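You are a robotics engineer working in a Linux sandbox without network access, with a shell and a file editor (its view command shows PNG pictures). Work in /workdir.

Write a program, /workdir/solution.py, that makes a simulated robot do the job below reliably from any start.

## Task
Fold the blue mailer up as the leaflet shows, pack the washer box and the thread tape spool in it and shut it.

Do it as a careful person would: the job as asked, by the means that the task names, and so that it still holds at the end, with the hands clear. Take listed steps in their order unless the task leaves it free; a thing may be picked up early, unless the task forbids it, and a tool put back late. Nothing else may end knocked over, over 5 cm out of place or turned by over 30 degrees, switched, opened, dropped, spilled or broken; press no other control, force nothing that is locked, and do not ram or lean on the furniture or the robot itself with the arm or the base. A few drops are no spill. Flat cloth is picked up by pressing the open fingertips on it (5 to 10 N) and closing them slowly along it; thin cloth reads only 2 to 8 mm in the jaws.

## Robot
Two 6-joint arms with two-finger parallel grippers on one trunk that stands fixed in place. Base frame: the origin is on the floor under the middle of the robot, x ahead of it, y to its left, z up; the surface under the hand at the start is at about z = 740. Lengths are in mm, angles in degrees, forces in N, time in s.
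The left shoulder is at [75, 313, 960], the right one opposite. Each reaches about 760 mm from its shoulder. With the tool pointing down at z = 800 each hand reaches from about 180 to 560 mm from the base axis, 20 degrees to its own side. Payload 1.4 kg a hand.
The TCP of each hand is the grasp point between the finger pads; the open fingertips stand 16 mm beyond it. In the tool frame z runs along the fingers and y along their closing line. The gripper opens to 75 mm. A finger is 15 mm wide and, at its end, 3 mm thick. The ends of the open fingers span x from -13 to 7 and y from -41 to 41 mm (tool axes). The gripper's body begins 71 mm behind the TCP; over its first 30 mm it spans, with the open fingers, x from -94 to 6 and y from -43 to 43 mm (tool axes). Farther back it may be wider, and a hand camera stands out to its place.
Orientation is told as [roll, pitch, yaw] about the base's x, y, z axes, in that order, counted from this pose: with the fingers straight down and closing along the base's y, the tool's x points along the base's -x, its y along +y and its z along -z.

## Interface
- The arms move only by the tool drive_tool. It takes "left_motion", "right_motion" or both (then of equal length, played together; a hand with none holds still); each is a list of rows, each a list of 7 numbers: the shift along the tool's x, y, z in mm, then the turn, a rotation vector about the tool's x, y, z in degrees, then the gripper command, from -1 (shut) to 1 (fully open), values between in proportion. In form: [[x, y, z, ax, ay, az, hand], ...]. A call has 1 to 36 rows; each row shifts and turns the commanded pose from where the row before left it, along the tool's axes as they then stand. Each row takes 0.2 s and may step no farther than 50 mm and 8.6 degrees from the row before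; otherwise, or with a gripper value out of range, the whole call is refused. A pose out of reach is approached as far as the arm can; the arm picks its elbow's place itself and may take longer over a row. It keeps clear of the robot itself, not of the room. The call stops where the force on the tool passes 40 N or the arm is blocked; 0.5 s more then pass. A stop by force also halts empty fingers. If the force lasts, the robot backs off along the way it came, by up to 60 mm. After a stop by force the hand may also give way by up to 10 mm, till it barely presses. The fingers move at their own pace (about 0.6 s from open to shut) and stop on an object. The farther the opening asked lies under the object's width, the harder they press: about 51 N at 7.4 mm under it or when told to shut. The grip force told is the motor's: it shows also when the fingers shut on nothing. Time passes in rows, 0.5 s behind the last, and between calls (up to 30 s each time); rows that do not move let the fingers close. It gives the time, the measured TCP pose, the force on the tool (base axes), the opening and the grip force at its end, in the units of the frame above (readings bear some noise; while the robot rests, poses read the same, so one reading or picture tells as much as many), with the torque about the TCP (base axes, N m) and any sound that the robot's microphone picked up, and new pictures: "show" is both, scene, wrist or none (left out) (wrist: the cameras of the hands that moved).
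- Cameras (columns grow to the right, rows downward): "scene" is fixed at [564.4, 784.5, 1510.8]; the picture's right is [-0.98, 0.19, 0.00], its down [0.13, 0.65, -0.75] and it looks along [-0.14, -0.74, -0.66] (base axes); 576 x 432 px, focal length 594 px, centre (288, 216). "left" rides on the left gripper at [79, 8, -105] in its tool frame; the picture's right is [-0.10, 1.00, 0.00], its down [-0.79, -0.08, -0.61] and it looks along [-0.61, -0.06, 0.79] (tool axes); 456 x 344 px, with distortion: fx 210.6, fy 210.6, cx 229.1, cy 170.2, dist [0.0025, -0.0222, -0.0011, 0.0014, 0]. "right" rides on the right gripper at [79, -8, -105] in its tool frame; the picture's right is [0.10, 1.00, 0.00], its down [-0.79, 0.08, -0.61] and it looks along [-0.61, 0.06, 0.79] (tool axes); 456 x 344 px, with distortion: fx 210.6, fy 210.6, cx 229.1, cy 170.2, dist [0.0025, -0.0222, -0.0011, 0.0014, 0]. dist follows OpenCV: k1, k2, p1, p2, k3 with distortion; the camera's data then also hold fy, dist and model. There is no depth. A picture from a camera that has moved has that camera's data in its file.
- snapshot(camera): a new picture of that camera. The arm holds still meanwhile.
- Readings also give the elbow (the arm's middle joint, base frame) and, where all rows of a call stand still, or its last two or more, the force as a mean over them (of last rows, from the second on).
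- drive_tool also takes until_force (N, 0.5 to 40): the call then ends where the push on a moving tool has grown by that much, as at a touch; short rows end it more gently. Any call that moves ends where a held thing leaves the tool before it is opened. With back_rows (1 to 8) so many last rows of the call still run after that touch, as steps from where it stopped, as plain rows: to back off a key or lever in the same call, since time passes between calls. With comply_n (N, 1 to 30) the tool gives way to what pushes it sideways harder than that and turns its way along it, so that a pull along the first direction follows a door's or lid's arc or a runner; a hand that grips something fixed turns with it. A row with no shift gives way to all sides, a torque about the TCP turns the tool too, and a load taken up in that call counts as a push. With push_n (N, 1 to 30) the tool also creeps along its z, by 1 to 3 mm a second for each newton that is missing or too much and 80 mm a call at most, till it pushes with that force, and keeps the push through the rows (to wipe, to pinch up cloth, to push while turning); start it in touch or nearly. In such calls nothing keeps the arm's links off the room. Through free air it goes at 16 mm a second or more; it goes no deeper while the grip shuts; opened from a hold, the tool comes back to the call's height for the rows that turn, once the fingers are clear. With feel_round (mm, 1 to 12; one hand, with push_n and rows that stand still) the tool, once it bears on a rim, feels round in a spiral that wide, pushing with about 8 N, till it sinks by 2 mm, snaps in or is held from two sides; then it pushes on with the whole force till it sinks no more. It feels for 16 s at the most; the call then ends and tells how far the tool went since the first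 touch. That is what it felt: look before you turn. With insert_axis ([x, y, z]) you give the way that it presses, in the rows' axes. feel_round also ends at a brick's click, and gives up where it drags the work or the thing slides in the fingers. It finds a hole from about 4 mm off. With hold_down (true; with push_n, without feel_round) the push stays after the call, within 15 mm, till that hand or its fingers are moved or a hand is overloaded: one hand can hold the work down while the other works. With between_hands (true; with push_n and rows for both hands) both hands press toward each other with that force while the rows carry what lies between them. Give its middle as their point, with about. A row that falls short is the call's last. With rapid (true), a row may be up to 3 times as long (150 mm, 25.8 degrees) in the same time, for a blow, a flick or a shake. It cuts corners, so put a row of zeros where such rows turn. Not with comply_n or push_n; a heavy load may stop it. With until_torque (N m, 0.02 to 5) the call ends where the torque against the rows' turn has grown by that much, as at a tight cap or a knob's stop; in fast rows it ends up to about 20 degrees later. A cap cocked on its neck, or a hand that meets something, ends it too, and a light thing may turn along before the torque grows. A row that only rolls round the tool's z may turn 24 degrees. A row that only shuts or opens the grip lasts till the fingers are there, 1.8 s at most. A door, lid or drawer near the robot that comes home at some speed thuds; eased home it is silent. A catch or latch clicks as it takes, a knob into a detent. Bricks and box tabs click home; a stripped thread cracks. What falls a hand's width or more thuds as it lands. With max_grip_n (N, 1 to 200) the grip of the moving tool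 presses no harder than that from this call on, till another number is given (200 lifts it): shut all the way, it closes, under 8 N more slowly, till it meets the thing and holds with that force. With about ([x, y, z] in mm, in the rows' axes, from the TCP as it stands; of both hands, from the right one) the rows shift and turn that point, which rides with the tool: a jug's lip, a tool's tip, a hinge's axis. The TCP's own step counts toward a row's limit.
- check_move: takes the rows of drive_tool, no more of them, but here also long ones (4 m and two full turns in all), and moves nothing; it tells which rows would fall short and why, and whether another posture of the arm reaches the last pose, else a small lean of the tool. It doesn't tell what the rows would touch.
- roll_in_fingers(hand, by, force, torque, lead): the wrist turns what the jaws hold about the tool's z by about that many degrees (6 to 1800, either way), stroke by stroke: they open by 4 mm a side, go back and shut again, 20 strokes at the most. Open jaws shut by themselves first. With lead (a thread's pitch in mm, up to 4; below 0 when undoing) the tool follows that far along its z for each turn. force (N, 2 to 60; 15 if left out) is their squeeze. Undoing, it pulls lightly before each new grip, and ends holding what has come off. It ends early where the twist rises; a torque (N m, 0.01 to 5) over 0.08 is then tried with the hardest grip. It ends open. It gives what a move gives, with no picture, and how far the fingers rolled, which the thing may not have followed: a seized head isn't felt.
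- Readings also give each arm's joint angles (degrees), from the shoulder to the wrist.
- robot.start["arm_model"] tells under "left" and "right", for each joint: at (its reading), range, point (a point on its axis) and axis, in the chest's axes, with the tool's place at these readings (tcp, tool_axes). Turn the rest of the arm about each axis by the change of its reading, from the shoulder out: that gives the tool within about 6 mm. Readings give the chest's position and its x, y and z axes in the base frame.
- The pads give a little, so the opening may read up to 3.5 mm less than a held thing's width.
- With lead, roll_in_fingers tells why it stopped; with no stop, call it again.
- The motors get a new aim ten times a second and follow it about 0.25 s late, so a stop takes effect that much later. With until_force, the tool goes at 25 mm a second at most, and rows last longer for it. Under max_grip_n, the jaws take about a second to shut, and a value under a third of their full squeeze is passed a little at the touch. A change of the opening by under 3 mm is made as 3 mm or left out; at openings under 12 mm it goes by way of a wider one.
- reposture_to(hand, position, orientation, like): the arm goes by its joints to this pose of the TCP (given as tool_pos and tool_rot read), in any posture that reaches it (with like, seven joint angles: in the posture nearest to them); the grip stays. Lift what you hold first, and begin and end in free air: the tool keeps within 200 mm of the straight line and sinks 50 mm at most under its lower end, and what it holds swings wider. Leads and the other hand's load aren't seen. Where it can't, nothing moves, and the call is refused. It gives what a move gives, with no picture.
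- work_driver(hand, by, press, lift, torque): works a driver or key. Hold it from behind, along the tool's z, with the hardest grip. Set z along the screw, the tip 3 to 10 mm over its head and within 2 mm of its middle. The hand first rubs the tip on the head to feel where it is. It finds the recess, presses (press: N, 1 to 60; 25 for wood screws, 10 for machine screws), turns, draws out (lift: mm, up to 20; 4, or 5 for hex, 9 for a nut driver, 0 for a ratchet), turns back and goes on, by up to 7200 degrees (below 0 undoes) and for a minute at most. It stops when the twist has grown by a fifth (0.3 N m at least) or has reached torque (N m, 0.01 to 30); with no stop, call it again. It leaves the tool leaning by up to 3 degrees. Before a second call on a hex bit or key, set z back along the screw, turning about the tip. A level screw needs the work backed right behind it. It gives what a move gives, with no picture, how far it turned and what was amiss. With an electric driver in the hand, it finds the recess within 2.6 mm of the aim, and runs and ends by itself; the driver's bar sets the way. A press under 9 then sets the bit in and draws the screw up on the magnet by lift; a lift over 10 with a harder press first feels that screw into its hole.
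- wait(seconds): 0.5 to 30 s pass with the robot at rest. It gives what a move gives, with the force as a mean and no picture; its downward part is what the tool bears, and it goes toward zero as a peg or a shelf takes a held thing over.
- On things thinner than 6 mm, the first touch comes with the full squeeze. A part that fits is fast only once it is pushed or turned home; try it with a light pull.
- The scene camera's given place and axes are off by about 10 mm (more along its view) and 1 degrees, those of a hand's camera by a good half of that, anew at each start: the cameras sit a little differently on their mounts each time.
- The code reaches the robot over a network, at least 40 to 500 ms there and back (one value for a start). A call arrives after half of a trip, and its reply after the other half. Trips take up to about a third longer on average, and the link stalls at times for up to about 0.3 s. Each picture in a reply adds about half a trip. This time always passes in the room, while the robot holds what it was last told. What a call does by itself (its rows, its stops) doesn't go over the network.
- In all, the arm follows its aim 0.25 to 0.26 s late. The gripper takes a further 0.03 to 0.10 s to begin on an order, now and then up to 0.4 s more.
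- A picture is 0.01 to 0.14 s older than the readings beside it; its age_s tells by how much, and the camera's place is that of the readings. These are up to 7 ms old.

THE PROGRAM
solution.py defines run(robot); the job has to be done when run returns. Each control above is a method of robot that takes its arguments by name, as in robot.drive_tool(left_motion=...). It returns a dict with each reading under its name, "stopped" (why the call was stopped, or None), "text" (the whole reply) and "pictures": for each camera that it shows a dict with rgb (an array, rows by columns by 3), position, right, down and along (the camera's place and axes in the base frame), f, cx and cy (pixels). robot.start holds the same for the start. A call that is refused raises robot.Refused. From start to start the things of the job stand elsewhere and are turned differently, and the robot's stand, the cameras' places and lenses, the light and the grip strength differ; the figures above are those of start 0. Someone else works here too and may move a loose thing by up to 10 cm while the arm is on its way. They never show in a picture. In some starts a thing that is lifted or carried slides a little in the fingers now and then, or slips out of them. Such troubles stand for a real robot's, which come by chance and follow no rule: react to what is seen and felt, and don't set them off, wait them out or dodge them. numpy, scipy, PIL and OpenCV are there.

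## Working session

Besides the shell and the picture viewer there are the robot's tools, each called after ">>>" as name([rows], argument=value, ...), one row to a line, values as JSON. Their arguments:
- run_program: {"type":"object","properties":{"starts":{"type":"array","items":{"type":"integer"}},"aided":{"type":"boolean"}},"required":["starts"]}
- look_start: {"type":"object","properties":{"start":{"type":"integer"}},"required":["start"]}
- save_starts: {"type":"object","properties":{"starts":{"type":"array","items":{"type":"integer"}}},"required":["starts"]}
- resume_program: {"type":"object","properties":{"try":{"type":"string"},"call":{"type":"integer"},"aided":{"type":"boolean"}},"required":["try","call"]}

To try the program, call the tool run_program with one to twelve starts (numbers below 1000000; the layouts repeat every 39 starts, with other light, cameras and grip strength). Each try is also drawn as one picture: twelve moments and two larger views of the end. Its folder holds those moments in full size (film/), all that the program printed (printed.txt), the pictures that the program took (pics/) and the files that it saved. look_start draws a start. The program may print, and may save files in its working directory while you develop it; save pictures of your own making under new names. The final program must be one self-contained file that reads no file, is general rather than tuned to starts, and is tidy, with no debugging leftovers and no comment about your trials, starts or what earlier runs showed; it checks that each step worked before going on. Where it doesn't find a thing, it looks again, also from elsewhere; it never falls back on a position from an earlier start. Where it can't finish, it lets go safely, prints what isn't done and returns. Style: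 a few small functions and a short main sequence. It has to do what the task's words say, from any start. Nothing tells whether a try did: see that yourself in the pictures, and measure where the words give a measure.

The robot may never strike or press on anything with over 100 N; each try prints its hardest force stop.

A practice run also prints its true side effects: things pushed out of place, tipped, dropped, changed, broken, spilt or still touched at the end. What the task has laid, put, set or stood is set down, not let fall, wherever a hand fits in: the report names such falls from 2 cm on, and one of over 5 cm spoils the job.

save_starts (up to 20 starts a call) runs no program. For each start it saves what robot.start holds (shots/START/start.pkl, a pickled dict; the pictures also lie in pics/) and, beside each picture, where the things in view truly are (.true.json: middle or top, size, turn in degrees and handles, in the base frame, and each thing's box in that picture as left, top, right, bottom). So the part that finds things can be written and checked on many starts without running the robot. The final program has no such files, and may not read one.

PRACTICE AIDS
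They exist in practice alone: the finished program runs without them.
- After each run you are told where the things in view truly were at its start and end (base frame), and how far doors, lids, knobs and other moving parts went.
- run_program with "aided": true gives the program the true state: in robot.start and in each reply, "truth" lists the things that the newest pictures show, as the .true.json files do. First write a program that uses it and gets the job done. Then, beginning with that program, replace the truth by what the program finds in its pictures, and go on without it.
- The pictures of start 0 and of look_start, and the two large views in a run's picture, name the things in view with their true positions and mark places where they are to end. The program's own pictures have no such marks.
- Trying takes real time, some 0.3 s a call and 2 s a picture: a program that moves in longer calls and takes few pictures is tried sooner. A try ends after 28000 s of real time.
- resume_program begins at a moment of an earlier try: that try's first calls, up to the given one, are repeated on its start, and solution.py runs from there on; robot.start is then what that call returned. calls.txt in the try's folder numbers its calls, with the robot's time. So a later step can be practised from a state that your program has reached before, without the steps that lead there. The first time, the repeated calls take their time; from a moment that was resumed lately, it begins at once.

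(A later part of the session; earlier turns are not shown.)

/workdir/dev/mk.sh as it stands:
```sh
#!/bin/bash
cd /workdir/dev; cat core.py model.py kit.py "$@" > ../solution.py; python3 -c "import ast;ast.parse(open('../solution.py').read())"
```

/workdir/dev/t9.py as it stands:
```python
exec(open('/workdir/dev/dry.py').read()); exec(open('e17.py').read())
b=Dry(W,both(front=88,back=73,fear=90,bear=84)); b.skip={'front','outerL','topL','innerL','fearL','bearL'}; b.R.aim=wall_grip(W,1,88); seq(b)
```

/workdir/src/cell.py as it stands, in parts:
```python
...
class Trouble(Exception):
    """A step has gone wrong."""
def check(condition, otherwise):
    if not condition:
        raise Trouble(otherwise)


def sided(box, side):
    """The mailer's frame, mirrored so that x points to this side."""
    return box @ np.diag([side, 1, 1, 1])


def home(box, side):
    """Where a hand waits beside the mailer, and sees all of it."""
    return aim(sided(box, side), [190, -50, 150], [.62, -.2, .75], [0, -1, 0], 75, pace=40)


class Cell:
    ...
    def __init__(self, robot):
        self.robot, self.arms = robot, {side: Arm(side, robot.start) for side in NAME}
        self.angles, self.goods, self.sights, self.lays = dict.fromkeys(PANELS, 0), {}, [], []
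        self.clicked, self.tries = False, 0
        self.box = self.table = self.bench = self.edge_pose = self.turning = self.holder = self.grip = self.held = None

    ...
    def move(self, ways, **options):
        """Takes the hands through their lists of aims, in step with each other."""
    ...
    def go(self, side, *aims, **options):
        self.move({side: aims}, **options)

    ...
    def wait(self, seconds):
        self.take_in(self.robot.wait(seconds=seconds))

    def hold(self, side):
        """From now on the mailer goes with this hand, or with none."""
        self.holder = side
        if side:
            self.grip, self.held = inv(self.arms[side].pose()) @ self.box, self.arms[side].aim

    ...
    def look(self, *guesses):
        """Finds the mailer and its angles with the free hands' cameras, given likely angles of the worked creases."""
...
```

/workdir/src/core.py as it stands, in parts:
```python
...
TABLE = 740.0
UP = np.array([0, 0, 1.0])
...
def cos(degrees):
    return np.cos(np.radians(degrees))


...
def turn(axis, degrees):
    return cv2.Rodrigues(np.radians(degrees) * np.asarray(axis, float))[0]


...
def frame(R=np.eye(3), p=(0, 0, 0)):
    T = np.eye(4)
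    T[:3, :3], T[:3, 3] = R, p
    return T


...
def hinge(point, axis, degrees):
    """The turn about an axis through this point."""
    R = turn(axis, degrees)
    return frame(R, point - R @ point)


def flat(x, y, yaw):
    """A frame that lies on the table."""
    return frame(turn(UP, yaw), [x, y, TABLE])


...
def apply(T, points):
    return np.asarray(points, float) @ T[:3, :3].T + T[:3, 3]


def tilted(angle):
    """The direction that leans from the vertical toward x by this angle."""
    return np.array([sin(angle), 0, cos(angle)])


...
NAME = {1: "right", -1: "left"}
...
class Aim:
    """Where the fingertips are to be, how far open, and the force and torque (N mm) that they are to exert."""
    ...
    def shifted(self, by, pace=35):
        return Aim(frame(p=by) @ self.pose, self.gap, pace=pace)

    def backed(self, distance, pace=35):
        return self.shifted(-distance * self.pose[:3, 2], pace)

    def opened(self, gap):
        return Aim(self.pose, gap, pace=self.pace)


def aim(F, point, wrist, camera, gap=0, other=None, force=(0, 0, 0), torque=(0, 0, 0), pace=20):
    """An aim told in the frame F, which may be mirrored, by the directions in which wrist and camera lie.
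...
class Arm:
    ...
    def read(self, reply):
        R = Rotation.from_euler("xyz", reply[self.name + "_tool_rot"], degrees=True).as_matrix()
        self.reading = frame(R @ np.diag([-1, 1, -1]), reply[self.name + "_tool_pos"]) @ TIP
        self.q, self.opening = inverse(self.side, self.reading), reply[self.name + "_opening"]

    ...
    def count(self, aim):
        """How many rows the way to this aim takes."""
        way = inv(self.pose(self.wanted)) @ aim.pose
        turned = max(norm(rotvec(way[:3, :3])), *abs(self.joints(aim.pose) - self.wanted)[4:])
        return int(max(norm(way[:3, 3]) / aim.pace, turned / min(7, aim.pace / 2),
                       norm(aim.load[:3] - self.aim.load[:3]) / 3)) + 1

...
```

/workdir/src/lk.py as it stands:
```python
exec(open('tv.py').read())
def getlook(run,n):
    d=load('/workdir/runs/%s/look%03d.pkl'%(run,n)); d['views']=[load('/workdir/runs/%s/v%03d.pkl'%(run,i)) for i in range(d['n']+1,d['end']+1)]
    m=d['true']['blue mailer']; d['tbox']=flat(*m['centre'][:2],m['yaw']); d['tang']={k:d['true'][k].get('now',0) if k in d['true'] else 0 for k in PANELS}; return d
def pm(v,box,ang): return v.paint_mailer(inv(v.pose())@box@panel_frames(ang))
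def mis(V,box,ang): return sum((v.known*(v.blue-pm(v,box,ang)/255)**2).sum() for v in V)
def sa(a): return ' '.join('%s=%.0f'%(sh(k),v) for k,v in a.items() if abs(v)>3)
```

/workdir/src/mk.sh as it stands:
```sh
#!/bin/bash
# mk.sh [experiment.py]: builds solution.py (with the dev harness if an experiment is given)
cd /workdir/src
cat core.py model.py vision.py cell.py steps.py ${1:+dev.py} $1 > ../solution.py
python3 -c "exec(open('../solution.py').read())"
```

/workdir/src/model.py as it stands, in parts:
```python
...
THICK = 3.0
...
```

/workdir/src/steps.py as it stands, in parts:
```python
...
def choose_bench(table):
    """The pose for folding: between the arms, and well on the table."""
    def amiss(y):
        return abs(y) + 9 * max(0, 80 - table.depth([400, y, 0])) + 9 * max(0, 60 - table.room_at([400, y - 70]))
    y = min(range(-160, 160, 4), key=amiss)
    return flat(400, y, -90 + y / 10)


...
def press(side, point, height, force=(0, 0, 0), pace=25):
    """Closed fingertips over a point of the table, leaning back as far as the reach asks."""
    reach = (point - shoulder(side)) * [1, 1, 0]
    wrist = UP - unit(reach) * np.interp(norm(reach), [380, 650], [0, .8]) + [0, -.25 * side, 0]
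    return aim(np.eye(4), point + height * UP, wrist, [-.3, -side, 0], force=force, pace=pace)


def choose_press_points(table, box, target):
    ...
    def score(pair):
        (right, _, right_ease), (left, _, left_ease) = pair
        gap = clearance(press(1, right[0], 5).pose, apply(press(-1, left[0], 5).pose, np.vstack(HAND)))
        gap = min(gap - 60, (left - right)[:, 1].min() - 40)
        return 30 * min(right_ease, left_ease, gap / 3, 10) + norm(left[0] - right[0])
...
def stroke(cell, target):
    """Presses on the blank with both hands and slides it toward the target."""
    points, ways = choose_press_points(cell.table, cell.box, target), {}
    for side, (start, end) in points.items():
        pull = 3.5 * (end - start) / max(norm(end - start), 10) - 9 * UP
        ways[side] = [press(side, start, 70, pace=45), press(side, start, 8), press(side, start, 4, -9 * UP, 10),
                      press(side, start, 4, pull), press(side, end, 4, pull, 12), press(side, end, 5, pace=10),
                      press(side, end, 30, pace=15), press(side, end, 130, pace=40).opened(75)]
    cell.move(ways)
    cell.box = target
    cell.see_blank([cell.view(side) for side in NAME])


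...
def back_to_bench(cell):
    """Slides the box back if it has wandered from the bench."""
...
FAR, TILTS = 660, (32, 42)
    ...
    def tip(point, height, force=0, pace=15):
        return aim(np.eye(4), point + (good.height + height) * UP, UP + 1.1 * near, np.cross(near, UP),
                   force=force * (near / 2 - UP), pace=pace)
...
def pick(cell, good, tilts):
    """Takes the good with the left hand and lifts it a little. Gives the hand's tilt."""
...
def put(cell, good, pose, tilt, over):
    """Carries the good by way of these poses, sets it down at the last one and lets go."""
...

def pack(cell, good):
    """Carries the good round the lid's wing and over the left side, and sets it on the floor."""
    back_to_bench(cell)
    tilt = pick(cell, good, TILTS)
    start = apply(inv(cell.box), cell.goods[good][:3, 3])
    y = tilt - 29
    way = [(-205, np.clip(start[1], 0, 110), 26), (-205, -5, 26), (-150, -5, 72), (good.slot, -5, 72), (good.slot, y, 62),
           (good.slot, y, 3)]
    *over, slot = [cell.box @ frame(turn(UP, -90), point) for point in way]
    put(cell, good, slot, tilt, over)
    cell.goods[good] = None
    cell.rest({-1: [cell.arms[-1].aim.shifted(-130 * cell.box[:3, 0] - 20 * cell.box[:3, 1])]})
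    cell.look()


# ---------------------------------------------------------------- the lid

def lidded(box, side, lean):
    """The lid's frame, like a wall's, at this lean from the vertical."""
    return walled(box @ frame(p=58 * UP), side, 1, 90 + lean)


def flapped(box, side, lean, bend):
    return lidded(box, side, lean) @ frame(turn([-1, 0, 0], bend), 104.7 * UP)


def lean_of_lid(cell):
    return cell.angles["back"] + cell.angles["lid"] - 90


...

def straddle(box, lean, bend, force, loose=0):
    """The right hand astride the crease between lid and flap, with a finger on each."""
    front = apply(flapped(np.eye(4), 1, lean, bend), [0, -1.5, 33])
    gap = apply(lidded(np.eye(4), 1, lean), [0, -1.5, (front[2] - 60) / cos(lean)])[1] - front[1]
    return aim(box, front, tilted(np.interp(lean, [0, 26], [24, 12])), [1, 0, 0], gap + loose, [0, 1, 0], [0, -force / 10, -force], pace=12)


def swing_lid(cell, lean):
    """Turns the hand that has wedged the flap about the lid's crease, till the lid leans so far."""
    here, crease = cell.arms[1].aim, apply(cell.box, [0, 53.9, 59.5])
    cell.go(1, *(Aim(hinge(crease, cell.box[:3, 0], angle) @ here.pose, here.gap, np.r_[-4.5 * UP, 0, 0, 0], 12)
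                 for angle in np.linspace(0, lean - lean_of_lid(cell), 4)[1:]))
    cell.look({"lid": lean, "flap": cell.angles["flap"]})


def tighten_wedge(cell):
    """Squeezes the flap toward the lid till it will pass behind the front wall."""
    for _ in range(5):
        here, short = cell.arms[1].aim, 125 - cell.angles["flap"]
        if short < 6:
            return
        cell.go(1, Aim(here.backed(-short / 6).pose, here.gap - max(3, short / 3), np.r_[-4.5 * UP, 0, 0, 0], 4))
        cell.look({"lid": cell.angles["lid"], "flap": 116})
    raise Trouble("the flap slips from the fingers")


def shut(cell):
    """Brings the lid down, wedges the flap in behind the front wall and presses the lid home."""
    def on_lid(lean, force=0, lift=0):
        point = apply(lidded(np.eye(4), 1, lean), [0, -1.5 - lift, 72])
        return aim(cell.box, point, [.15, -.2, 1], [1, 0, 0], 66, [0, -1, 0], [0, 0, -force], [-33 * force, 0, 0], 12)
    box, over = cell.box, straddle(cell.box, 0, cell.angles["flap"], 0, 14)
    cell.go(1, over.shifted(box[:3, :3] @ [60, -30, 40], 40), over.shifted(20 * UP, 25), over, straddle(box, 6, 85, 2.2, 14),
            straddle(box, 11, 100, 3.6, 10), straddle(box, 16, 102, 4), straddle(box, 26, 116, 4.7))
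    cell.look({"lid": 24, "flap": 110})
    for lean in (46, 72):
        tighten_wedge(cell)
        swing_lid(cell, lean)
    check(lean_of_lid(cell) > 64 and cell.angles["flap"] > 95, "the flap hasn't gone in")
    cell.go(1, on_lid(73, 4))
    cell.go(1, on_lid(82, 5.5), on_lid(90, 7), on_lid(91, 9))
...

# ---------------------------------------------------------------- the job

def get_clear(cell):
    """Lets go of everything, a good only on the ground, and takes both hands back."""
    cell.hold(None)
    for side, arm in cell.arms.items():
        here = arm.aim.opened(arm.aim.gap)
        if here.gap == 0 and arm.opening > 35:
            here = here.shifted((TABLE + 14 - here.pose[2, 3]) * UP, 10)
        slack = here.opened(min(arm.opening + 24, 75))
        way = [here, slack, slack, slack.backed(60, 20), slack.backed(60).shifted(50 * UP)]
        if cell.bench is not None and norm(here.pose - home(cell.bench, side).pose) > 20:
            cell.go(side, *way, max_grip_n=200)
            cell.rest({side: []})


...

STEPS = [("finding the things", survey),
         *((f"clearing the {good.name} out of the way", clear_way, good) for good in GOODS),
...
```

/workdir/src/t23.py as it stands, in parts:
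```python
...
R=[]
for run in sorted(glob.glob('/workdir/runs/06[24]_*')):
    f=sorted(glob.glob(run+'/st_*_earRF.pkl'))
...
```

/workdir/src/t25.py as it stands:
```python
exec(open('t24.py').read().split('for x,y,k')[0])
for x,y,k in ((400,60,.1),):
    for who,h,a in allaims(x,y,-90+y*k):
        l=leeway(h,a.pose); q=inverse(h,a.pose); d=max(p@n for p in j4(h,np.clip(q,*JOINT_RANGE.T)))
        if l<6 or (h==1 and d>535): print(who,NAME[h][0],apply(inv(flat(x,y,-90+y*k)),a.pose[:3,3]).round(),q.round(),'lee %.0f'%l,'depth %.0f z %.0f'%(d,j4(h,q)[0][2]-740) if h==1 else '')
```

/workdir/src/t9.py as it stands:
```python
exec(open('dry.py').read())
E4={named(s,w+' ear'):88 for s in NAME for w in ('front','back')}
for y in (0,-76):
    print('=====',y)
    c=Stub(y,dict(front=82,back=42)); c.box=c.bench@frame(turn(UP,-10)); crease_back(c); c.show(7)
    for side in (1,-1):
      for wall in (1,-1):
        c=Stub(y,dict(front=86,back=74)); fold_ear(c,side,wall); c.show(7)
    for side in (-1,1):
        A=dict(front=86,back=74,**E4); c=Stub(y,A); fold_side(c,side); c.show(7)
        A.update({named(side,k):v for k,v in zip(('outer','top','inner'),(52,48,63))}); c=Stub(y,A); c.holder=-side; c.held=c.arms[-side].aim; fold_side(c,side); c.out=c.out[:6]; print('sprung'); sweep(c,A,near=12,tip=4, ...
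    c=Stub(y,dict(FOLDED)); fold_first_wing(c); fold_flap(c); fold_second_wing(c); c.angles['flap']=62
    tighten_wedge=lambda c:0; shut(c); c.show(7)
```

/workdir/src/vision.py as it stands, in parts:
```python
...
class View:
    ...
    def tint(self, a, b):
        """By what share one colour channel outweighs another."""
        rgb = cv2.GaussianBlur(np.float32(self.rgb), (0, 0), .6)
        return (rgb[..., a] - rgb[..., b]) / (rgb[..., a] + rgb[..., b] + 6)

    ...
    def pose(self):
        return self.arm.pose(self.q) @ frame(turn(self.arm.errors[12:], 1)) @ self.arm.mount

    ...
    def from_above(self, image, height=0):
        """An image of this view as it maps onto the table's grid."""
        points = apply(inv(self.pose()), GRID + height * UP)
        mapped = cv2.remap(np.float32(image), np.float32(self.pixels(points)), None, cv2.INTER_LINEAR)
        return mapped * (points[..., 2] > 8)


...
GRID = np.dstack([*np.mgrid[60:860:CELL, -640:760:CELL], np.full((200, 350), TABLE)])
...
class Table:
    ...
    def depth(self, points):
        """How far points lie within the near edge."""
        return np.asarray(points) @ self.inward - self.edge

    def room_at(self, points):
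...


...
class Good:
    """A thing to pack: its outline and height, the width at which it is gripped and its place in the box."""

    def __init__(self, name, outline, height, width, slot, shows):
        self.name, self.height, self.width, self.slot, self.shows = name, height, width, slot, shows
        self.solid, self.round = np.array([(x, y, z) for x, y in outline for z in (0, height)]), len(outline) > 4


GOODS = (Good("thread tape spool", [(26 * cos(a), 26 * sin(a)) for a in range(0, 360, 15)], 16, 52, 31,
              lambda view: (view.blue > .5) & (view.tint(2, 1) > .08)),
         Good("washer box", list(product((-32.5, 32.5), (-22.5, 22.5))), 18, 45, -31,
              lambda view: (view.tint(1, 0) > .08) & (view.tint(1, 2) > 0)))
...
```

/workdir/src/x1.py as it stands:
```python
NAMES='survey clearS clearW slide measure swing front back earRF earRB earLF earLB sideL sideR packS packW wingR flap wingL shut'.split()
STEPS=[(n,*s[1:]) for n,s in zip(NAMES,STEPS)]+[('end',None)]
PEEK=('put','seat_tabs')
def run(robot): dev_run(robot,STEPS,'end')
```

View /workdir/tmp/a.png

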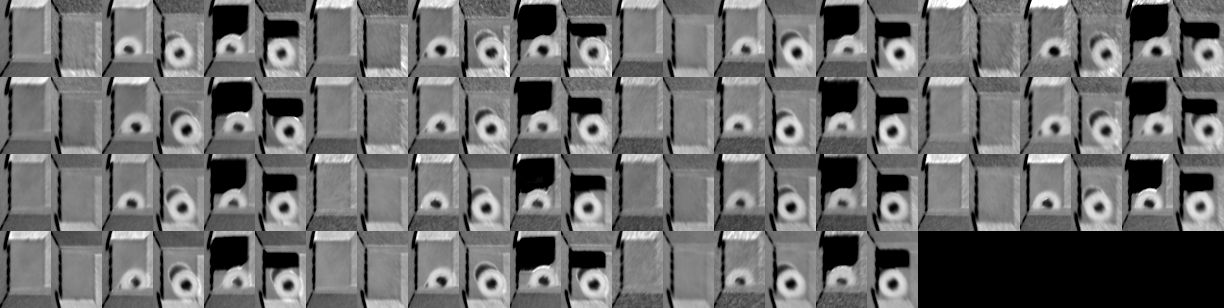

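```bash
cd /workdir/src; cp steps.py old/steps_064b.py; cp vision.py old/vision_064b.py; cp cell.py old/cell_064b.py; python3 - <<'E'
import re
def sub(f,a,b):
    s=open(f).read(); assert s.count(a)==1,(f,a,s.count(a)); open(f,'w').write(s.replace(a,b))
# bench
sub('steps.py','''    """The pose for folding: between the arms, and well on the table."""
    def amiss(y):
        return abs(y) + 9 * max(0, 80 - table.depth([400, y, 0])) + 9 * max(0, 60 - table.room_at([400, y - 70]))
    y = min(range(-160, 160, 4), key=amiss)
    return flat(400, y, -90 + y / 10)
''','''    """The pose for folding: between the arms, well on the table, and with room for the right forearm."""
    def amiss(bench):
        rooms = table.depth(bench[:3, 3]), *table.room_at(apply(bench, [[70, 0, 0], [260, 130, 0]]))
        return abs(bench[1, 3]) + np.maximum(np.subtract([80, 60, 50], rooms), 0) @ [9, 9, 3]
    return min((flat(400, y, -90 + y / 10) for y in range(-160, 61, 4)), key=amiss)
''')
# strokes
sub('steps.py','''        gap = min(gap - 60, (left - right)[:, 1].min() - 40)''','''        gap = min(gap - 60, (left - right)[:, 1].min() - 70)''')
sub('steps.py','''press(side, end, 30, pace=15), press(side, end, 130, pace=40).opened(75)]''','''press(side, end, 30, pace=15), press(side, end - [0, 70 * side, 0], 130, pace=40).opened(75)]''')
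# goods inside
sub('vision.py','''    """A thing to pack: its outline and height, the width at which it is gripped and its place in the box."""

    def __init__(self, name, outline, height, width, slot, shows):
        self.name, self.height, self.width, self.slot, self.shows = name, height, width, slot, shows
''','''    """A thing to pack: its outline and height, the width at which it is gripped, whether it is bluer (1) or
    less blue (-1) than the mailer, and which pixels of a view have its colour."""

    def __init__(self, name, outline, height, width, hue, shows):
        self.name, self.height, self.width, self.hue, self.shows = name, height, width, hue, shows
''')
sub('vision.py','16, 52, 31,','16, 52, 1,')
sub('vision.py','18, 45, -31,','18, 45, -1,')
open('vision.py','a').write('''

def find_inside(views, good, box):
    """Where in the open box the good lies, in the box's frame, or None."""
    points, shares = apply(inv(box), GRID), []
    for view in views:
        hue = view.tint(2, 1)
        odd = good.hue * (hue - np.median(hue[view.blue * view.known > .9])) > .05
        within = view.from_above(odd, good.height + THICK) * (abs(points[..., :2]) < [76, 48]).all(2)
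        shares.append(cv2.blur(within, (11, 11)))
    share = np.max(shares, 0)
    return points.reshape(-1, 3)[share.argmax()] if share.max() > .45 else None
''')
E
cat > t28.py <<'E'
exec(open('lk.py').read())
src=open('vision.py').read(); src=src[src.index('def find_inside'):].replace('return points.reshape(-1, 3)[share.argmax()] if share.max() > .45 else None','return "%.2f(%.0f)"%(share.max(),points.reshape(-1, 3)[share.argmax()][0])'); exec(src)
for run in sorted(glob.glob('/workdir/runs/06[24]_*')):
    run=run.split('/')[-1]; out=[]
    for st in ('packS','packW','wingR'):
        f=glob.glob('/workdir/runs/%s/st_*_%s.pkl'%(run,st))
        if not f: continue
        n0=int(f[0].split('st_')[-1][:3]); d=getlook(run,n0+2)
        out.append(' '.join(find_inside(d['views'],g,d['box2']) for g in GOODS))
    print(run,' | '.join(out))
E
python3 t28.py
```

```text
062_start13 0.34(-55) 0.39(-55) | 0.74(29) 0.41(-55) | 0.75(28) 1.00(-31)
062_start29 0.44(55) 0.26(-52) | 0.79(55) 0.26(11) | 0.84(54) 1.00(-26)
062_start36 0.35(-55) 0.45(54) | 0.80(55) 0.47(55) | 0.81(55) 1.00(-29)
062_start43 0.35(-58) 0.28(46) | 0.78(52) 0.31(30) | 0.81(54) 1.00(-18)
062_start57 0.29(-56) 0.26(49) | 0.67(29) 0.37(10) | 0.69(33) 1.00(-26)
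062_start8 
064_start1 0.38(80) 0.48(56) | 0.71(29) 0.40(53) | 0.77(54) 1.00(-30)
064_start10 0.33(79) 0.57(55) | 0.71(56) 0.52(56) | 0.77(53) 1.00(-26)
064_start11 0.36(56) 0.27(-53) | 0.72(34) 0.35(-3) | 0.76(52) 1.00(-23)
064_start12 0.34(-55) 0.45(53) | 0.76(52) 0.42(56) | 0.80(55) 1.00(-29)
064_start2 0.39(-55) 0.44(53) | 0.80(55) 0.46(56) | 0.80(54) 1.00(-30)
064_start3 0.35(-56) 0.65(56) | 0.68(27) 0.68(56) | 0.68(30) 1.00(-29)
064_start5 0.38(-53) 0.35(-53) | 0.77(54) 0.43(-54) | 0.80(54) 1.00(-29)
064_start6 0.43(54) 0.55(-53) | 0.77(53) 0.53(-56) | 0.80(52) 1.00(-23)
064_start7 0.43(-54) 0.31(49) | 0.77(52) 0.34(8) | 0.77(52) 1.00(-23)
064_start9 0.37(-54) 0.35(54) | 0.70(55) 0.43(55) | 0.73(56) 1.00(-31)
```

```bash
cd /workdir/src; python3 - <<'E'
def sub(f,a,b):
    s=open(f).read(); assert s.count(a)==1,(f,a,s.count(a)); open(f,'w').write(s.replace(a,b))
sub('vision.py','16, 52, 1,','16, 52, .05,')
sub('vision.py','18, 45, -1,','18, 45, -.15,')
sub('vision.py','odd = good.hue * (hue - np.median(hue[view.blue * view.known > .9])) > .05','odd = (hue - np.median(hue[view.blue * view.known > .9])) / good.hue > 1')
sub('vision.py','''whether it is bluer (1) or
    less blue (-1) than the mailer, and which pixels of a view have its colour."""''','''by how much at least
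    its hue differs from the mailer's, and which pixels of a view have its colour."""''')
sub('vision.py','< [76, 48]','< [70, 46]')
sub('vision.py','> .45 else','> .52 else')
sub('t28.py','> .45 else','> .52 else')
E
python3 t28.py
```

```text
062_start13 0.19(49) 0.10(48) | 0.74(29) 0.10(-3) | 0.75(28) 1.00(-31)
062_start29 0.33(51) 0.12(48) | 0.69(28) 0.14(35) | 0.77(46) 1.00(-26)
062_start36 0.18(81) 0.10(54) | 0.72(31) 0.11(51) | 0.74(35) 1.00(-29)
062_start43 0.22(-51) 0.11(54) | 0.72(48) 0.11(-47) | 0.74(46) 1.00(-22)
062_start57 0.17(-49) 0.13(-47) | 0.67(29) 0.13(50) | 0.69(33) 1.00(-30)
062_start8 
064_start1 0.21(80) 0.10(-48) | 0.71(29) 0.11(49) | 0.73(30) 1.00(-30)
064_start10 0.19(-49) 0.12(-49) | 0.70(32) 0.12(-47) | 0.73(49) 1.00(-31)
064_start11 0.24(-48) 0.11(-49) | 0.72(34) 0.09(-48) | 0.73(48) 1.00(-27)
064_start12 0.21(81) 0.11(-43) | 0.72(48) 0.11(-41) | 0.70(31) 1.00(-33)
064_start2 0.22(81) 0.10(-47) | 0.72(31) 0.11(13) | 0.73(49) 0.95(-30)
064_start3 0.20(48) 0.12(-48) | 0.68(27) 0.18(12) | 0.68(30) 1.00(-33)
064_start5 0.29(-49) 0.10(-49) | 0.74(30) 0.11(-1) | 0.75(30) 1.00(-30)
064_start6 0.30(-50) 0.11(-49) | 0.73(49) 0.11(32) | 0.75(48) 1.00(-31)
064_start7 0.31(50) 0.10(49) | 0.74(32) 0.09(-49) | 0.74(32) 1.00(-27)
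064_start9 0.28(-50) 0.09(-50) | 0.70(31) 0.15(7) | 0.71(28) 1.00(-31)
```

```bash
cd /workdir/src; python3 - <<'E'
def sub(f,a,b):
    s=open(f).read(); assert s.count(a)==1,(f,a,s.count(a)); open(f,'w').write(s.replace(a,b))
def cut(f,a,b,new):
    s=open(f).read(); i=s.index(a); j=s.index(b,i); open(f,'w').write(s[:i]+new+s[j:])
sub('vision.py','> .52 else','> .5 else')
cut('steps.py','def pack(cell, good):','# ---------------------------------------------------------------- the lid','''def carry_in(cell, good):
    """Carries the good round the lid's wing and over the left side, and sets it on the floor's free half."""
    back_to_bench(cell)
    tilt = pick(cell, good, TILTS)
    start = apply(inv(cell.box), cell.goods[good][:3, 3])
    x, y = 31 * cell.free_half, tilt - 29
    way = [(-205, np.clip(start[1], 0, 110), 26), (-205, -5, 26), (-150, -5, 72), (x, -5, 72), (x, y, 62), (x, y, 3)]
    *over, slot = [cell.box @ frame(turn(UP, -90), point) for point in way]
    put(cell, good, slot, tilt, over)
    cell.rest({-1: [cell.arms[-1].aim.shifted(-130 * cell.box[:3, 0] - 20 * cell.box[:3, 1])]})


def pack(cell, good):
    """Puts the good in the box, unless it has slipped into it already."""
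    spot = find_inside(cell.look(), good, cell.box) if cell.tries else None
    if spot is None:
        carry_in(cell, good)
        spot = find_inside(cell.look(), good, cell.box)
    check(spot is not None, f"the {good.name} isn't in the box")
    cell.goods[good], cell.free_half = None, -1 if spot[0] > 0 else 1


''')
sub('cell.py','self.clicked, self.tries = False, 0','self.clicked, self.tries, self.free_half = False, 0, 1')
cut('steps.py','def straddle(box','# ---------------------------------------------------------------- the job','''def straddle(box, lean, bend, force, loose=0):
    """The right hand astride the crease between lid and flap, with a finger on each."""
    front = apply(flapped(np.eye(4), 1, lean, bend), [0, -1.5, 33])
    gap = apply(lidded(np.eye(4), 1, lean), [0, -1.5, (front[2] - 60) / cos(lean)])[1] - front[1]
    return aim(box, front, tilted(np.interp(lean, [0, 26], [32, 12])), [1, 0, 0], gap + loose, [0, 1, 0],
               [0, -force / 10, -force], pace=12)


def wedged(cell):
    """The lid's lean and the flap's bend, as the places of the fingertips on them tell."""
    arm = cell.arms[1]
    tips = apply(inv(cell.box) @ arm.pose(), [[3, s * arm.opening / 2, 0] for s in (1, -1)]) - LID_CREASE
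    front, rear = sorted(tips, key=lambda tip: tip[1])
    lean = np.degrees(np.arctan2(-rear[1], rear[2])) + 1
    _, back, up = turn([1, 0, 0], -lean) @ front
    return lean, np.degrees(np.arctan2(-back, up - 104.7)) + 5


def tighten_wedge(cell):
    """Squeezes the flap toward the lid till it will pass behind the front wall, but not till it loses its spring."""
    for _ in range(4):
        (lean, bend), here = wedged(cell), cell.arms[1].aim
        check(cell.angles["flap"] > 97 and abs(lean - lean_of_lid(cell)) < 9, "the flap has slipped from the fingers")
        if bend > 116:
            return
        cell.go(1, Aim(here.pose, here.gap - max(3, (121 - bend) / 2.5), here.load, 4))
        cell.look({"lid": cell.angles["lid"], "flap": 116})
    raise Trouble("the flap doesn't bend far enough")


def tuck_flap(cell):
    """Wedges flap and lid between the fingers, and turns the hand about the lid's crease till the flap is in."""
    def at(lean, *grip):
        return straddle(cell.box @ hinge(LID_CREASE, [1, 0, 0], rest * (1 - lean / 48)), lean, *grip)
    rest = max(lean_of_lid(cell) - 3, 0)
    over = at(0, cell.angles["flap"], 0, 14)
    cell.go(1, over.shifted(cell.box[:3, :3] @ [60, -30, 40], 40), over.backed(20, 25), over, at(6, 85, 2.2, 14),
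            at(11, 100, 3.6, 10), at(16, 102, 4), at(26, 116, 4.7))
    cell.look({"lid": 24 + rest / 2, "flap": 110})
    for lean in (46, 72):
        tighten_wedge(cell)
        here, crease = cell.arms[1].aim, apply(cell.box, LID_CREASE)
        cell.go(1, *(Aim(hinge(crease, cell.box[:3, 0], angle) @ here.pose, here.gap, here.load, 12)
                     for angle in np.linspace(0, lean - lean_of_lid(cell), 4)[1:]))
        cell.look({"lid": lean, "flap": 120})
    check(lean_of_lid(cell) > 64 and cell.angles["flap"] > 95, "the flap hasn't gone in")


def shut(cell):
    """Tucks the flap in, presses the lid home and looks at it from low down."""
    def on_lid(lean, force=0, lift=0):
        point = apply(lidded(np.eye(4), 1, lean), [0, -1.5 - lift, 72])
        return aim(cell.box, point, [.15, .05, 1], [1, 0, 0], 66, [0, -1, 0], [0, 0, -force], [-33 * force, 0, 0], 12)
    if cell.tries:
        cell.look(*({"lid": lean, "flap": 80} for lean in (15, 45, 80)))
    if lean_of_lid(cell) < 64:
        tuck_flap(cell)
    else:
        cell.go(1, on_lid(73, lift=40))
    cell.go(1, on_lid(73, 4))
    cell.go(1, on_lid(82, 5.5), on_lid(90, 7), on_lid(91, 9))
    cell.wait(12)
    cell.rest({1: [on_lid(90, 3), on_lid(90, lift=10), on_lid(90, lift=60)]})
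    cell.move({side: [aim(sided(cell.box, side), [200, -40, 40], [.85, -.1, .5], [0, -1, 0], pace=30)] for side in NAME})
    cell.angles["flap"] = 88
    cell.look({"lid": 90})
    cell.rest(dict.fromkeys(NAME, []))
    check(lean_of_lid(cell) > 85, "the lid doesn't stay shut")


''')
sub('steps.py','''def lidded(box, side, lean):''','''LID_CREASE = np.array([0, 53.9, 59.5])


def lidded(box, side, lean):''')
cut('steps.py','def get_clear(cell):','STEPS = [','''def get_clear(cell, side):
    """Lets go of what this hand holds, of a good only on the ground, and takes the hand back."""
    arm = cell.arms[side]
    here = arm.aim.opened(arm.aim.gap)
    if here.gap == 0 and arm.opening > 35:
        here = here.shifted((TABLE + 14 - here.pose[2, 3]) * UP, 10)
    slack = here.opened(min(arm.opening + 24, 75))
    if cell.bench is not None and norm(arm.pose() - home(cell.bench, side).pose) > 20:
        cell.go(side, here, slack, slack, slack.backed(60, 20), slack.backed(60).shifted(50 * UP), max_grip_n=200)
        cell.rest({side: []})


def attempt(cell, step, *args):
    """Tries a step up to four times, with a new look after each mishap. Gives what went wrong at last, or None."""
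    for cell.tries in range(4):
        try:
            if cell.tries and cell.bench is not None:
                cell.look()
            step(cell, *args)
            return None
        except (Trouble, cell.robot.Refused) as trouble:
            mishap = trouble
        cell.hold(None)
        for side in (1, -1) * 2:
            with suppress(Trouble, cell.robot.Refused):
                get_clear(cell, side)
    return mishap


''')
E
cat > t17.py <<'E'
exec(open('lk.py').read())
class C: pass
for run in sorted(glob.glob('/workdir/runs/%s_*'%sys.argv[1])):
    run=run.split('/')[-1]; st=glob.glob('/workdir/runs/%s/st_*_shut.pkl'%run)
    if not st: continue
    n0=int(st[0].split('st_')[-1][:3]); out=[]
    for f in sorted(glob.glob('/workdir/runs/%s/look*.pkl'%run)):
        n=int(f[-7:-4])
        if n<=n0+3: continue
        d=getlook(run,n); v=[v for v in d['views'] if v.arm.side==1][0]
        if v.gap>60 or v.gap<2: break
        c=C(); c.box=d['box2']; v.arm.q=v.q; v.arm.opening=v.gap; c.arms={1:v.arm}
        l,a=wedged(c)
        out.append('%.0f/%.0f/%.0f(l%+.0f %+.0f)'%(d['tang']['flap'],a,d['angles2']['flap'],l-d['tang']['lid']-d['tang']['back']+90,l-d['angles2']['lid']-d['angles2']['back']+90))
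    print(run,' '.join(out))
E
python3 t17.py '06[24]'; sed -i 's/for x,y,k in ((400,60,.1),):/for x,y,k in ((400,60,.1),(400,0,.1),(400,-84,.1)):\n    print(y)/; s/if l<6 or (h==1 and d>535)/if who.split(":")[0] in ("shut","tuck_flap") and (l<12 or h==1 and d>520)/' t25.py; python3 t25.py
```

```text
062_start13 107/107/108(l+1 +1) 117/117/119(l+1 +1) 126/127/130(l+0 +0) 127/127/131(l-0 -1) 126/122/138(l-0 -1)
062_start29 110/112/109(l+0 +1) 120/123/125(l-0 -1) 122/123/124(l-0 -0) 120/118/135(l-0 -0)
062_start36 104/106/107(l+0 -0) 113/116/117(l+1 -0) 122/124/126(l+0 -0) 128/130/136(l-0 -1) 127/126/136(l-0 -1)
062_start43 110/111/109(l+0 +2) 124/125/126(l-0 -0) 124/126/138(l-1 -2) 122/121/140(l-1 -2)
062_start57 114/112/115(l-0 -1) 122/121/125(l-1 -2) 124/124/125(l-1 -2) 122/121/131(l-1 -1)
064_start1 112/112/112(l+0 -0) 122/121/125(l-0 -1) 123/123/124(l-1 -1) 120/116/134(l-0 -1)
064_start10 111/110/112(l-0 -0) 125/124/126(l+0 -0) 128/127/135(l-0 -1) 126/123/138(l-0 -1)
064_start11 117/111/119(l-1 -1) 126/121/126(l-1 -1) 128/125/130(l-2 -2) 125/123/137(l-2 -2)
064_start12 105/103/107(l+1 +1) 119/116/113(l+1 +3) 127/126/114(l+1 +2) 138/137/114(l+1 +2) 147/144/116(l-5 -1) 152/151/114(l+2 +5)
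064_start2 107/106/108(l+0 -0) 123/123/126(l+0 -0) 125/123/130(l-0 -1) 123/122/126(l-0 -1)
064_start3 121/118/124(l+0 -0) 122/120/124(l-1 -1) 116/114/122(l-1 -1)
064_start5 109/107/109(l+1 +0) 118/117/112(l+1 +0) 128/127/123(l+0 -0) 131/129/131(l+0 -0) 130/129/123(l-1 -1)
064_start6 112/114/110(l-0 -0) 132/134/121(l-2 -4) 138/138/144(l-2 -3) 138/138/143(l+1 +0)
064_start7 106/107/106(l-1 -1) 133/134/131(l-1 -1) 133/135/127(l-1 -0) 132/133/134(l-0 -1)
064_start9 113/110/116(l-0 -1) 123/120/126(l-1 -1) 122/121/125(l-1 -1) 118/118/130(l-1 -2)
60
tuck_flap:699 r [ 11.  47. 198.] [ 37.  51.  39.  72.  63. -55.] lee 8 depth 325 z 446
tuck_flap:699 r [  0.  47. 181.] [ 38.  52.  42.  68.  63. -54.] lee 10 depth 316 z 429
tuck_flap:699 r [ -0.   4. 129.] [ 47.  57.  42.  74.  81. -49.] lee 10 depth 239 z 389
tuck_flap:705 r [  0. -31.  69.] [ 64.  35. 117. -12. 120. -49.] lee 9 depth 145 z 250
shut:726 l [-200.  -40.   40.] [-22.  41. 120.  34.  32. -21.] lee 11 
0
tuck_flap:705 r [  0. -31.  69.] [ 61.  29. 127. -15. 122. -46.] lee 8 depth 172 z 251
shut:726 r [200. -40.  40.] [-10.  42. 117.  27.  31. -11.] lee 28 depth 534 z 208
-84
tuck_flap:705 r [ -0. -31.  69.] [ 55.  22. 139. -19. 124. -44.] lee 7 depth 211 z 252
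shut:726 r [200. -40.  40.] [-27.  42. 120.  38.  32. -26.] lee 5 depth 568 z 204
```

```bash
cd /workdir/src; sed -i "s/^PEEK=.*/PEEK=()/" x1.py; ./mk.sh x1.py && python3 t9.py 2>&1 | tail -3
```

```text
   fold_side:389 r [67.  0. 58.]  tip:Ri=0 fing:Rt=1 fing:Ri=0 tip:Rfe=2
   fold_side:389 r [67.  0. 52.]  tip:Ri=0 tip:Rfe=2 fing:Ri=0
   tuck_flap:705 r [ -0. -31.  69.] [ 56.  23. 138. -19. 124. -44.] 7
```

>>> run_program(starts=[14,15,16,17,19,20,21,23,24,25,26,27], aided=true)

```text
start 14: the program ran to its end; ended at 648 s after 238 calls; force stops 0; side effects: none; picture: runs/065_start14/film.png
truly, at the start (base frame, mm): blue mailer middle [286.0, -195.0, 741.0], turned -156.0 degrees; washer box middle [489.0, 172.0, 749.0], turned 140.0 degrees; blue mailer inside top [287.0, -199.0, 743.0], turned -156.0 degrees; thread tape spool middle [529.0, 52.0, 748.0], turned 54.0 degrees; blue mailer back wall middle [320.0, -271.0, 741.0], turned to -0.0 degrees (shut 90.0, open 0.0); blue mailer left back ear middle [418.0, -226.0, 741.0], turned to 0.0 degrees (shut 90.0, open 0.0); blue mailer lid middle [352.0, -345.0, 741.0], turned to -0.0 degrees (shut 90.0, open 0.0); blue mailer left lid wing middle [442.0, -306.0, 741.0], turned to 0.0 degrees (shut 90.0, open 0.0); blue mailer left outer wall middle [393.0, -147.0, 741.0], turned to -0.0 degrees (shut 90.0, open 0.0); blue mailer left wall top middle [423.0, -134.0, 741.0], turned to 0.0 degrees (shut 90.0, open 0.0); blue mailer right back ear middle [220.0, -314.0, 741.0], turned to 0.0 degrees (shut 90.0, open 0.0); blue mailer left inner wall middle [452.0, -122.0, 741.0], turned to 0.0 degrees (shut 90.0, open 0.0); blue mailer tuck flap middle [384.0, -416.0,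 741.0], turned to -0.0 degrees (shut 90.0, open 0.0); blue mailer right lid wing middle [263.0, -386.0, 741.0], turned to 0.0 degrees (shut 90.0, open 0.0); blue mailer front wall middle [252.0, -119.0, 741.0], turned to 0.0 degrees (shut 90.0, open 0.0); blue mailer left front ear middle [352.0, -76.0, 741.0], turned to -0.0 degrees (shut 90.0, open 0.0)
truly, at the end (base frame, mm): blue mailer middle [415.0, -7.0, 741.0], turned -91.0 degrees; blue mailer right wall top middle [414.0, -92.0, 799.0], turned to 92.9 degrees (shut 90.0, open 0.0); blue mailer left wall top middle [416.0, 78.0, 799.0], turned to 92.3 degrees (shut 90.0, open 0.0); blue mailer right outer wall middle [414.0, -95.0, 771.0], turned to 89.5 degrees (shut 90.0, open 0.0); blue mailer right inner wall middle [414.0, -88.0, 771.0], turned to 86.4 degrees (shut 90.0, open 0.0); blue mailer right lid wing middle [415.0, -82.0, 776.0], turned to 95.5 degrees (shut 90.0, open 0.0); blue mailer left outer wall middle [416.0, 82.0, 771.0], turned to 89.5 degrees (shut 90.0, open 0.0); blue mailer left inner wall middle [416.0, 75.0, 771.0], turned to 87.0 degrees (shut 90.0, open 0.0); blue mailer left lid wing middle [417.0, 69.0, 776.0], turned to 94.1 degrees (shut 90.0, open 0.0); blue mailer lid middle [416.0, -7.0, 797.0], turned to 91.4 degrees (shut 90.0, open 0.0); blue mailer front wall middle [361.0, -6.0, 770.0], turned to 89.3 degrees (shut 90.0, open 0.0); blue mailer back wall middle [469.0, -7.0, 771.0], turned to 91.2 degrees (shut 90.0, open 0.0); leaflet middle [681.0, -428.0, 873.0], turned -131.0 degrees; yellow dish towel middle [727.0, -8.0, 769.0], its own corners [[769.0, -126.0, 746.0], [733.0, -24.0, 741.0], [706.0, 82.0, 741.0], [792.0, 14.0, 741.0]], 16% lying open
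truly, parts that move: blue mailer back wall turns from 90 (shut) to 0 (open) degrees: -0 at the start, -0 to 137.5 on the way, 91.2 at the end; blue mailer left back ear turns from 90 (shut) to 0 (open) degrees: 0 at the start, -1.2 to 156.4 on the way, 89.5 at the end; blue mailer lid turns from 90 (shut) to 0 (open) degrees: -0 at the start, -1.3 to 91.4 on the way, 91.4 at the end; blue mailer left lid wing turns from 90 (shut) to 0 (open) degrees: 0 at the start, -3.1 to 159.7 on the way, 94.1 at the end; blue mailer left outer wall turns from 90 (shut) to 0 (open) degrees: -0 at the start, -0 to 90.5 on the way, 89.5 at the end; blue mailer left wall top turns from 90 (shut) to 0 (open) degrees: 0 at the start, -0.7 to 94.2 on the way, 92.3 at the end; blue mailer right back ear turns from 90 (shut) to 0 (open) degrees: 0 at the start, -3.6 to 150.1 on the way, 89.5 at the end; blue mailer left inner wall turns from 90 (shut) to 0 (open) degrees: 0 at the start, 0 to 110.8 on the way, 87 at the end
TROUBLE fold_first_wing a wing doesn't stay in

start 15: the program ran to its end; ended at 604 s after 214 calls; force stops 0; side effects: none; picture: runs/065_start15/film.png
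truly, at the start (base frame, mm): blue mailer middle [342.0, -252.0, 741.0], turned -101.0 degrees; washer box middle [477.0, 71.0, 749.0], turned 105.0 degrees; blue mailer inside top [346.0, -253.0, 743.0], turned -101.0 degrees; thread tape spool middle [543.0, 7.0, 748.0], turned 38.0 degrees; blue mailer right outer wall middle [321.0, -368.0, 741.0], turned to -0.0 degrees (shut 90.0, open 0.0); blue mailer right front ear middle [242.0, -344.0, 741.0], turned to -0.0 degrees (shut 90.0, open 0.0); blue mailer right wall top middle [315.0, -400.0, 741.0], turned to 0.0 degrees (shut 90.0, open 0.0); blue mailer front wall middle [261.0, -237.0, 741.0], turned to 0.0 degrees (shut 90.0, open 0.0); blue mailer right back ear middle [402.0, -374.0, 741.0], turned to 0.0 degrees (shut 90.0, open 0.0); blue mailer back wall middle [424.0, -268.0, 741.0], turned to -0.0 degrees (shut 90.0, open 0.0); blue mailer right inner wall middle [309.0, -431.0, 741.0], turned to 0.0 degrees (shut 90.0, open 0.0); blue mailer left outer wall middle [363.0, -137.0, 741.0], turned to -0.0 degrees (shut 90.0, open 0.0); blue mailer left front ear middle [282.0, -131.0, 741.0], turned to -0.0 degrees (shut 90.0, open 0.0); blue mailer right lid wing middle [486.0, -379.0, 741.0], turned to 0.0 degrees (shut 90.0, open 0.0); blue mailer lid middle [504.0, -282.0, 741.0], turned to -0.0 degrees (shut 90.0, open 0.0); blue mailer left back ear middle [442.0, -160.0, 741.0], turned to 0.0 degrees (shut 90.0, open 0.0)
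truly, at the end (base frame, mm): blue mailer middle [400.0, -1.0, 741.0], turned -93.0 degrees; blue mailer right wall top middle [396.0, -86.0, 799.0], turned to 93.0 degrees (shut 90.0, open 0.0); blue mailer left wall top middle [404.0, 84.0, 799.0], turned to 93.1 degrees (shut 90.0, open 0.0); blue mailer right outer wall middle [396.0, -89.0, 771.0], turned to 89.5 degrees (shut 90.0, open 0.0); blue mailer left outer wall middle [404.0, 88.0, 771.0], turned to 89.5 degrees (shut 90.0, open 0.0); blue mailer left lid wing middle [404.0, 76.0, 776.0], turned to 90.7 degrees (shut 90.0, open 0.0); blue mailer right inner wall middle [396.0, -82.0, 771.0], turned to 86.3 degrees (shut 90.0, open 0.0); blue mailer right lid wing middle [397.0, -76.0, 776.0], turned to 93.1 degrees (shut 90.0, open 0.0); blue mailer left inner wall middle [404.0, 81.0, 771.0], turned to 86.2 degrees (shut 90.0, open 0.0); blue mailer lid middle [400.0, -1.0, 797.0], turned to 91.4 degrees (shut 90.0, open 0.0); blue mailer front wall middle [346.0, 2.0, 770.0], turned to 89.3 degrees (shut 90.0, open 0.0); blue mailer back wall middle [453.0, -3.0, 771.0], turned to 91.1 degrees (shut 90.0, open 0.0); leaflet middle [654.0, -454.0, 873.0], turned -148.0 degrees; yellow dish towel middle [762.0, -114.0, 769.0], its own corners [[805.0, -232.0, 746.0], [768.0, -130.0, 741.0], [741.0, -25.0, 741.0], [828.0, -92.0, 741.0]], 16% lying open
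truly, parts that move: blue mailer right outer wall turns from 90 (shut) to 0 (open) degrees: -0 at the start, -0 to 90.5 on the way, 89.5 at the end; blue mailer right front ear turns from 90 (shut) to 0 (open) degrees: -0 at the start, -4.5 to 162.4 on the way, 89.5 at the end; blue mailer right wall top turns from 90 (shut) to 0 (open) degrees: 0 at the start, -0.2 to 99.1 on the way, 93 at the end; blue mailer front wall turns from 90 (shut) to 0 (open) degrees: 0 at the start, 0 to 138 on the way, 89.3 at the end; blue mailer right back ear turns from 90 (shut) to 0 (open) degrees: 0 at the start, -5.2 to 155.3 on the way, 89.5 at the end; blue mailer back wall turns from 90 (shut) to 0 (open) degrees: -0 at the start, -0 to 137.4 on the way, 91.1 at the end; blue mailer right inner wall turns from 90 (shut) to 0 (open) degrees: 0 at the start, 0 to 98.8 on the way, 86.3 at the end; blue mailer left outer wall turns from 90 (shut) to 0 (open) degrees: -0 at the start, -0.1 to 90.4 on the way, 89.5 at the end

start 16: the program ran to its end; ended at 586 s after 213 calls; force stops 0; side effects: none; picture: runs/065_start16/film.png
truly, at the start (base frame, mm): blue mailer middle [313.0, -158.0, 741.0], turned -143.0 degrees; washer box middle [473.0, 117.0, 749.0], turned -73.0 degrees; blue mailer inside top [316.0, -161.0, 743.0], turned -143.0 degrees; thread tape spool middle [598.0, 27.0, 748.0], turned 34.0 degrees; blue mailer front wall middle [263.0, -92.0, 741.0], turned to 0.0 degrees (shut 90.0, open 0.0); blue mailer back wall middle [363.0, -225.0, 741.0], turned to -0.0 degrees (shut 90.0, open 0.0); blue mailer right outer wall middle [219.0, -229.0, 741.0], turned to -0.0 degrees (shut 90.0, open 0.0); blue mailer right front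 ear middle [177.0, -158.0, 741.0], turned to -0.0 degrees (shut 90.0, open 0.0); blue mailer left outer wall middle [407.0, -88.0, 741.0], turned to -0.0 degrees (shut 90.0, open 0.0); blue mailer right back ear middle [275.0, -289.0, 741.0], turned to 0.0 degrees (shut 90.0, open 0.0); blue mailer right wall top middle [193.0, -248.0, 741.0], turned to 0.0 degrees (shut 90.0, open 0.0); blue mailer left front ear middle [351.0, -28.0, 741.0], turned to -0.0 degrees (shut 90.0, open 0.0); blue mailer left back ear middle [449.0, -158.0, 741.0], turned to 0.0 degrees (shut 90.0, open 0.0); blue mailer left wall top middle [433.0, -68.0, 741.0], turned to 0.0 degrees (shut 90.0, open 0.0); blue mailer right inner wall middle [168.0, -267.0, 741.0], turned to 0.0 degrees (shut 90.0, open 0.0); blue mailer lid middle [412.0, -290.0, 741.0], turned to -0.0 degrees (shut 90.0, open 0.0)
truly, at the end (base frame, mm): blue mailer middle [372.0, 4.0, 741.0], turned -93.0 degrees; blue mailer right wall top middle [367.0, -81.0, 799.0], turned to 92.8 degrees (shut 90.0, open 0.0); blue mailer left wall top middle [376.0, 89.0, 799.0], turned to 91.0 degrees (shut 90.0, open 0.0); blue mailer right outer wall middle [367.0, -85.0, 771.0], turned to 89.5 degrees (shut 90.0, open 0.0); blue mailer left outer wall middle [376.0, 92.0, 771.0], turned to 89.5 degrees (shut 90.0, open 0.0); blue mailer right inner wall middle [368.0, -78.0, 771.0], turned to 86.5 degrees (shut 90.0, open 0.0); blue mailer right lid wing middle [369.0, -72.0, 776.0], turned to 93.8 degrees (shut 90.0, open 0.0); blue mailer left inner wall middle [375.0, 85.0, 771.0], turned to 88.3 degrees (shut 90.0, open 0.0); blue mailer lid middle [372.0, 4.0, 797.0], turned to 91.4 degrees (shut 90.0, open 0.0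); blue mailer front wall middle [317.0, 6.0, 770.0], turned to 89.3 degrees (shut 90.0, open 0.0); blue mailer back wall middle [425.0, 1.0, 771.0], turned to 91.2 degrees (shut 90.0, open 0.0); leaflet middle [651.0, -377.0, 873.0], turned -129.0 degrees
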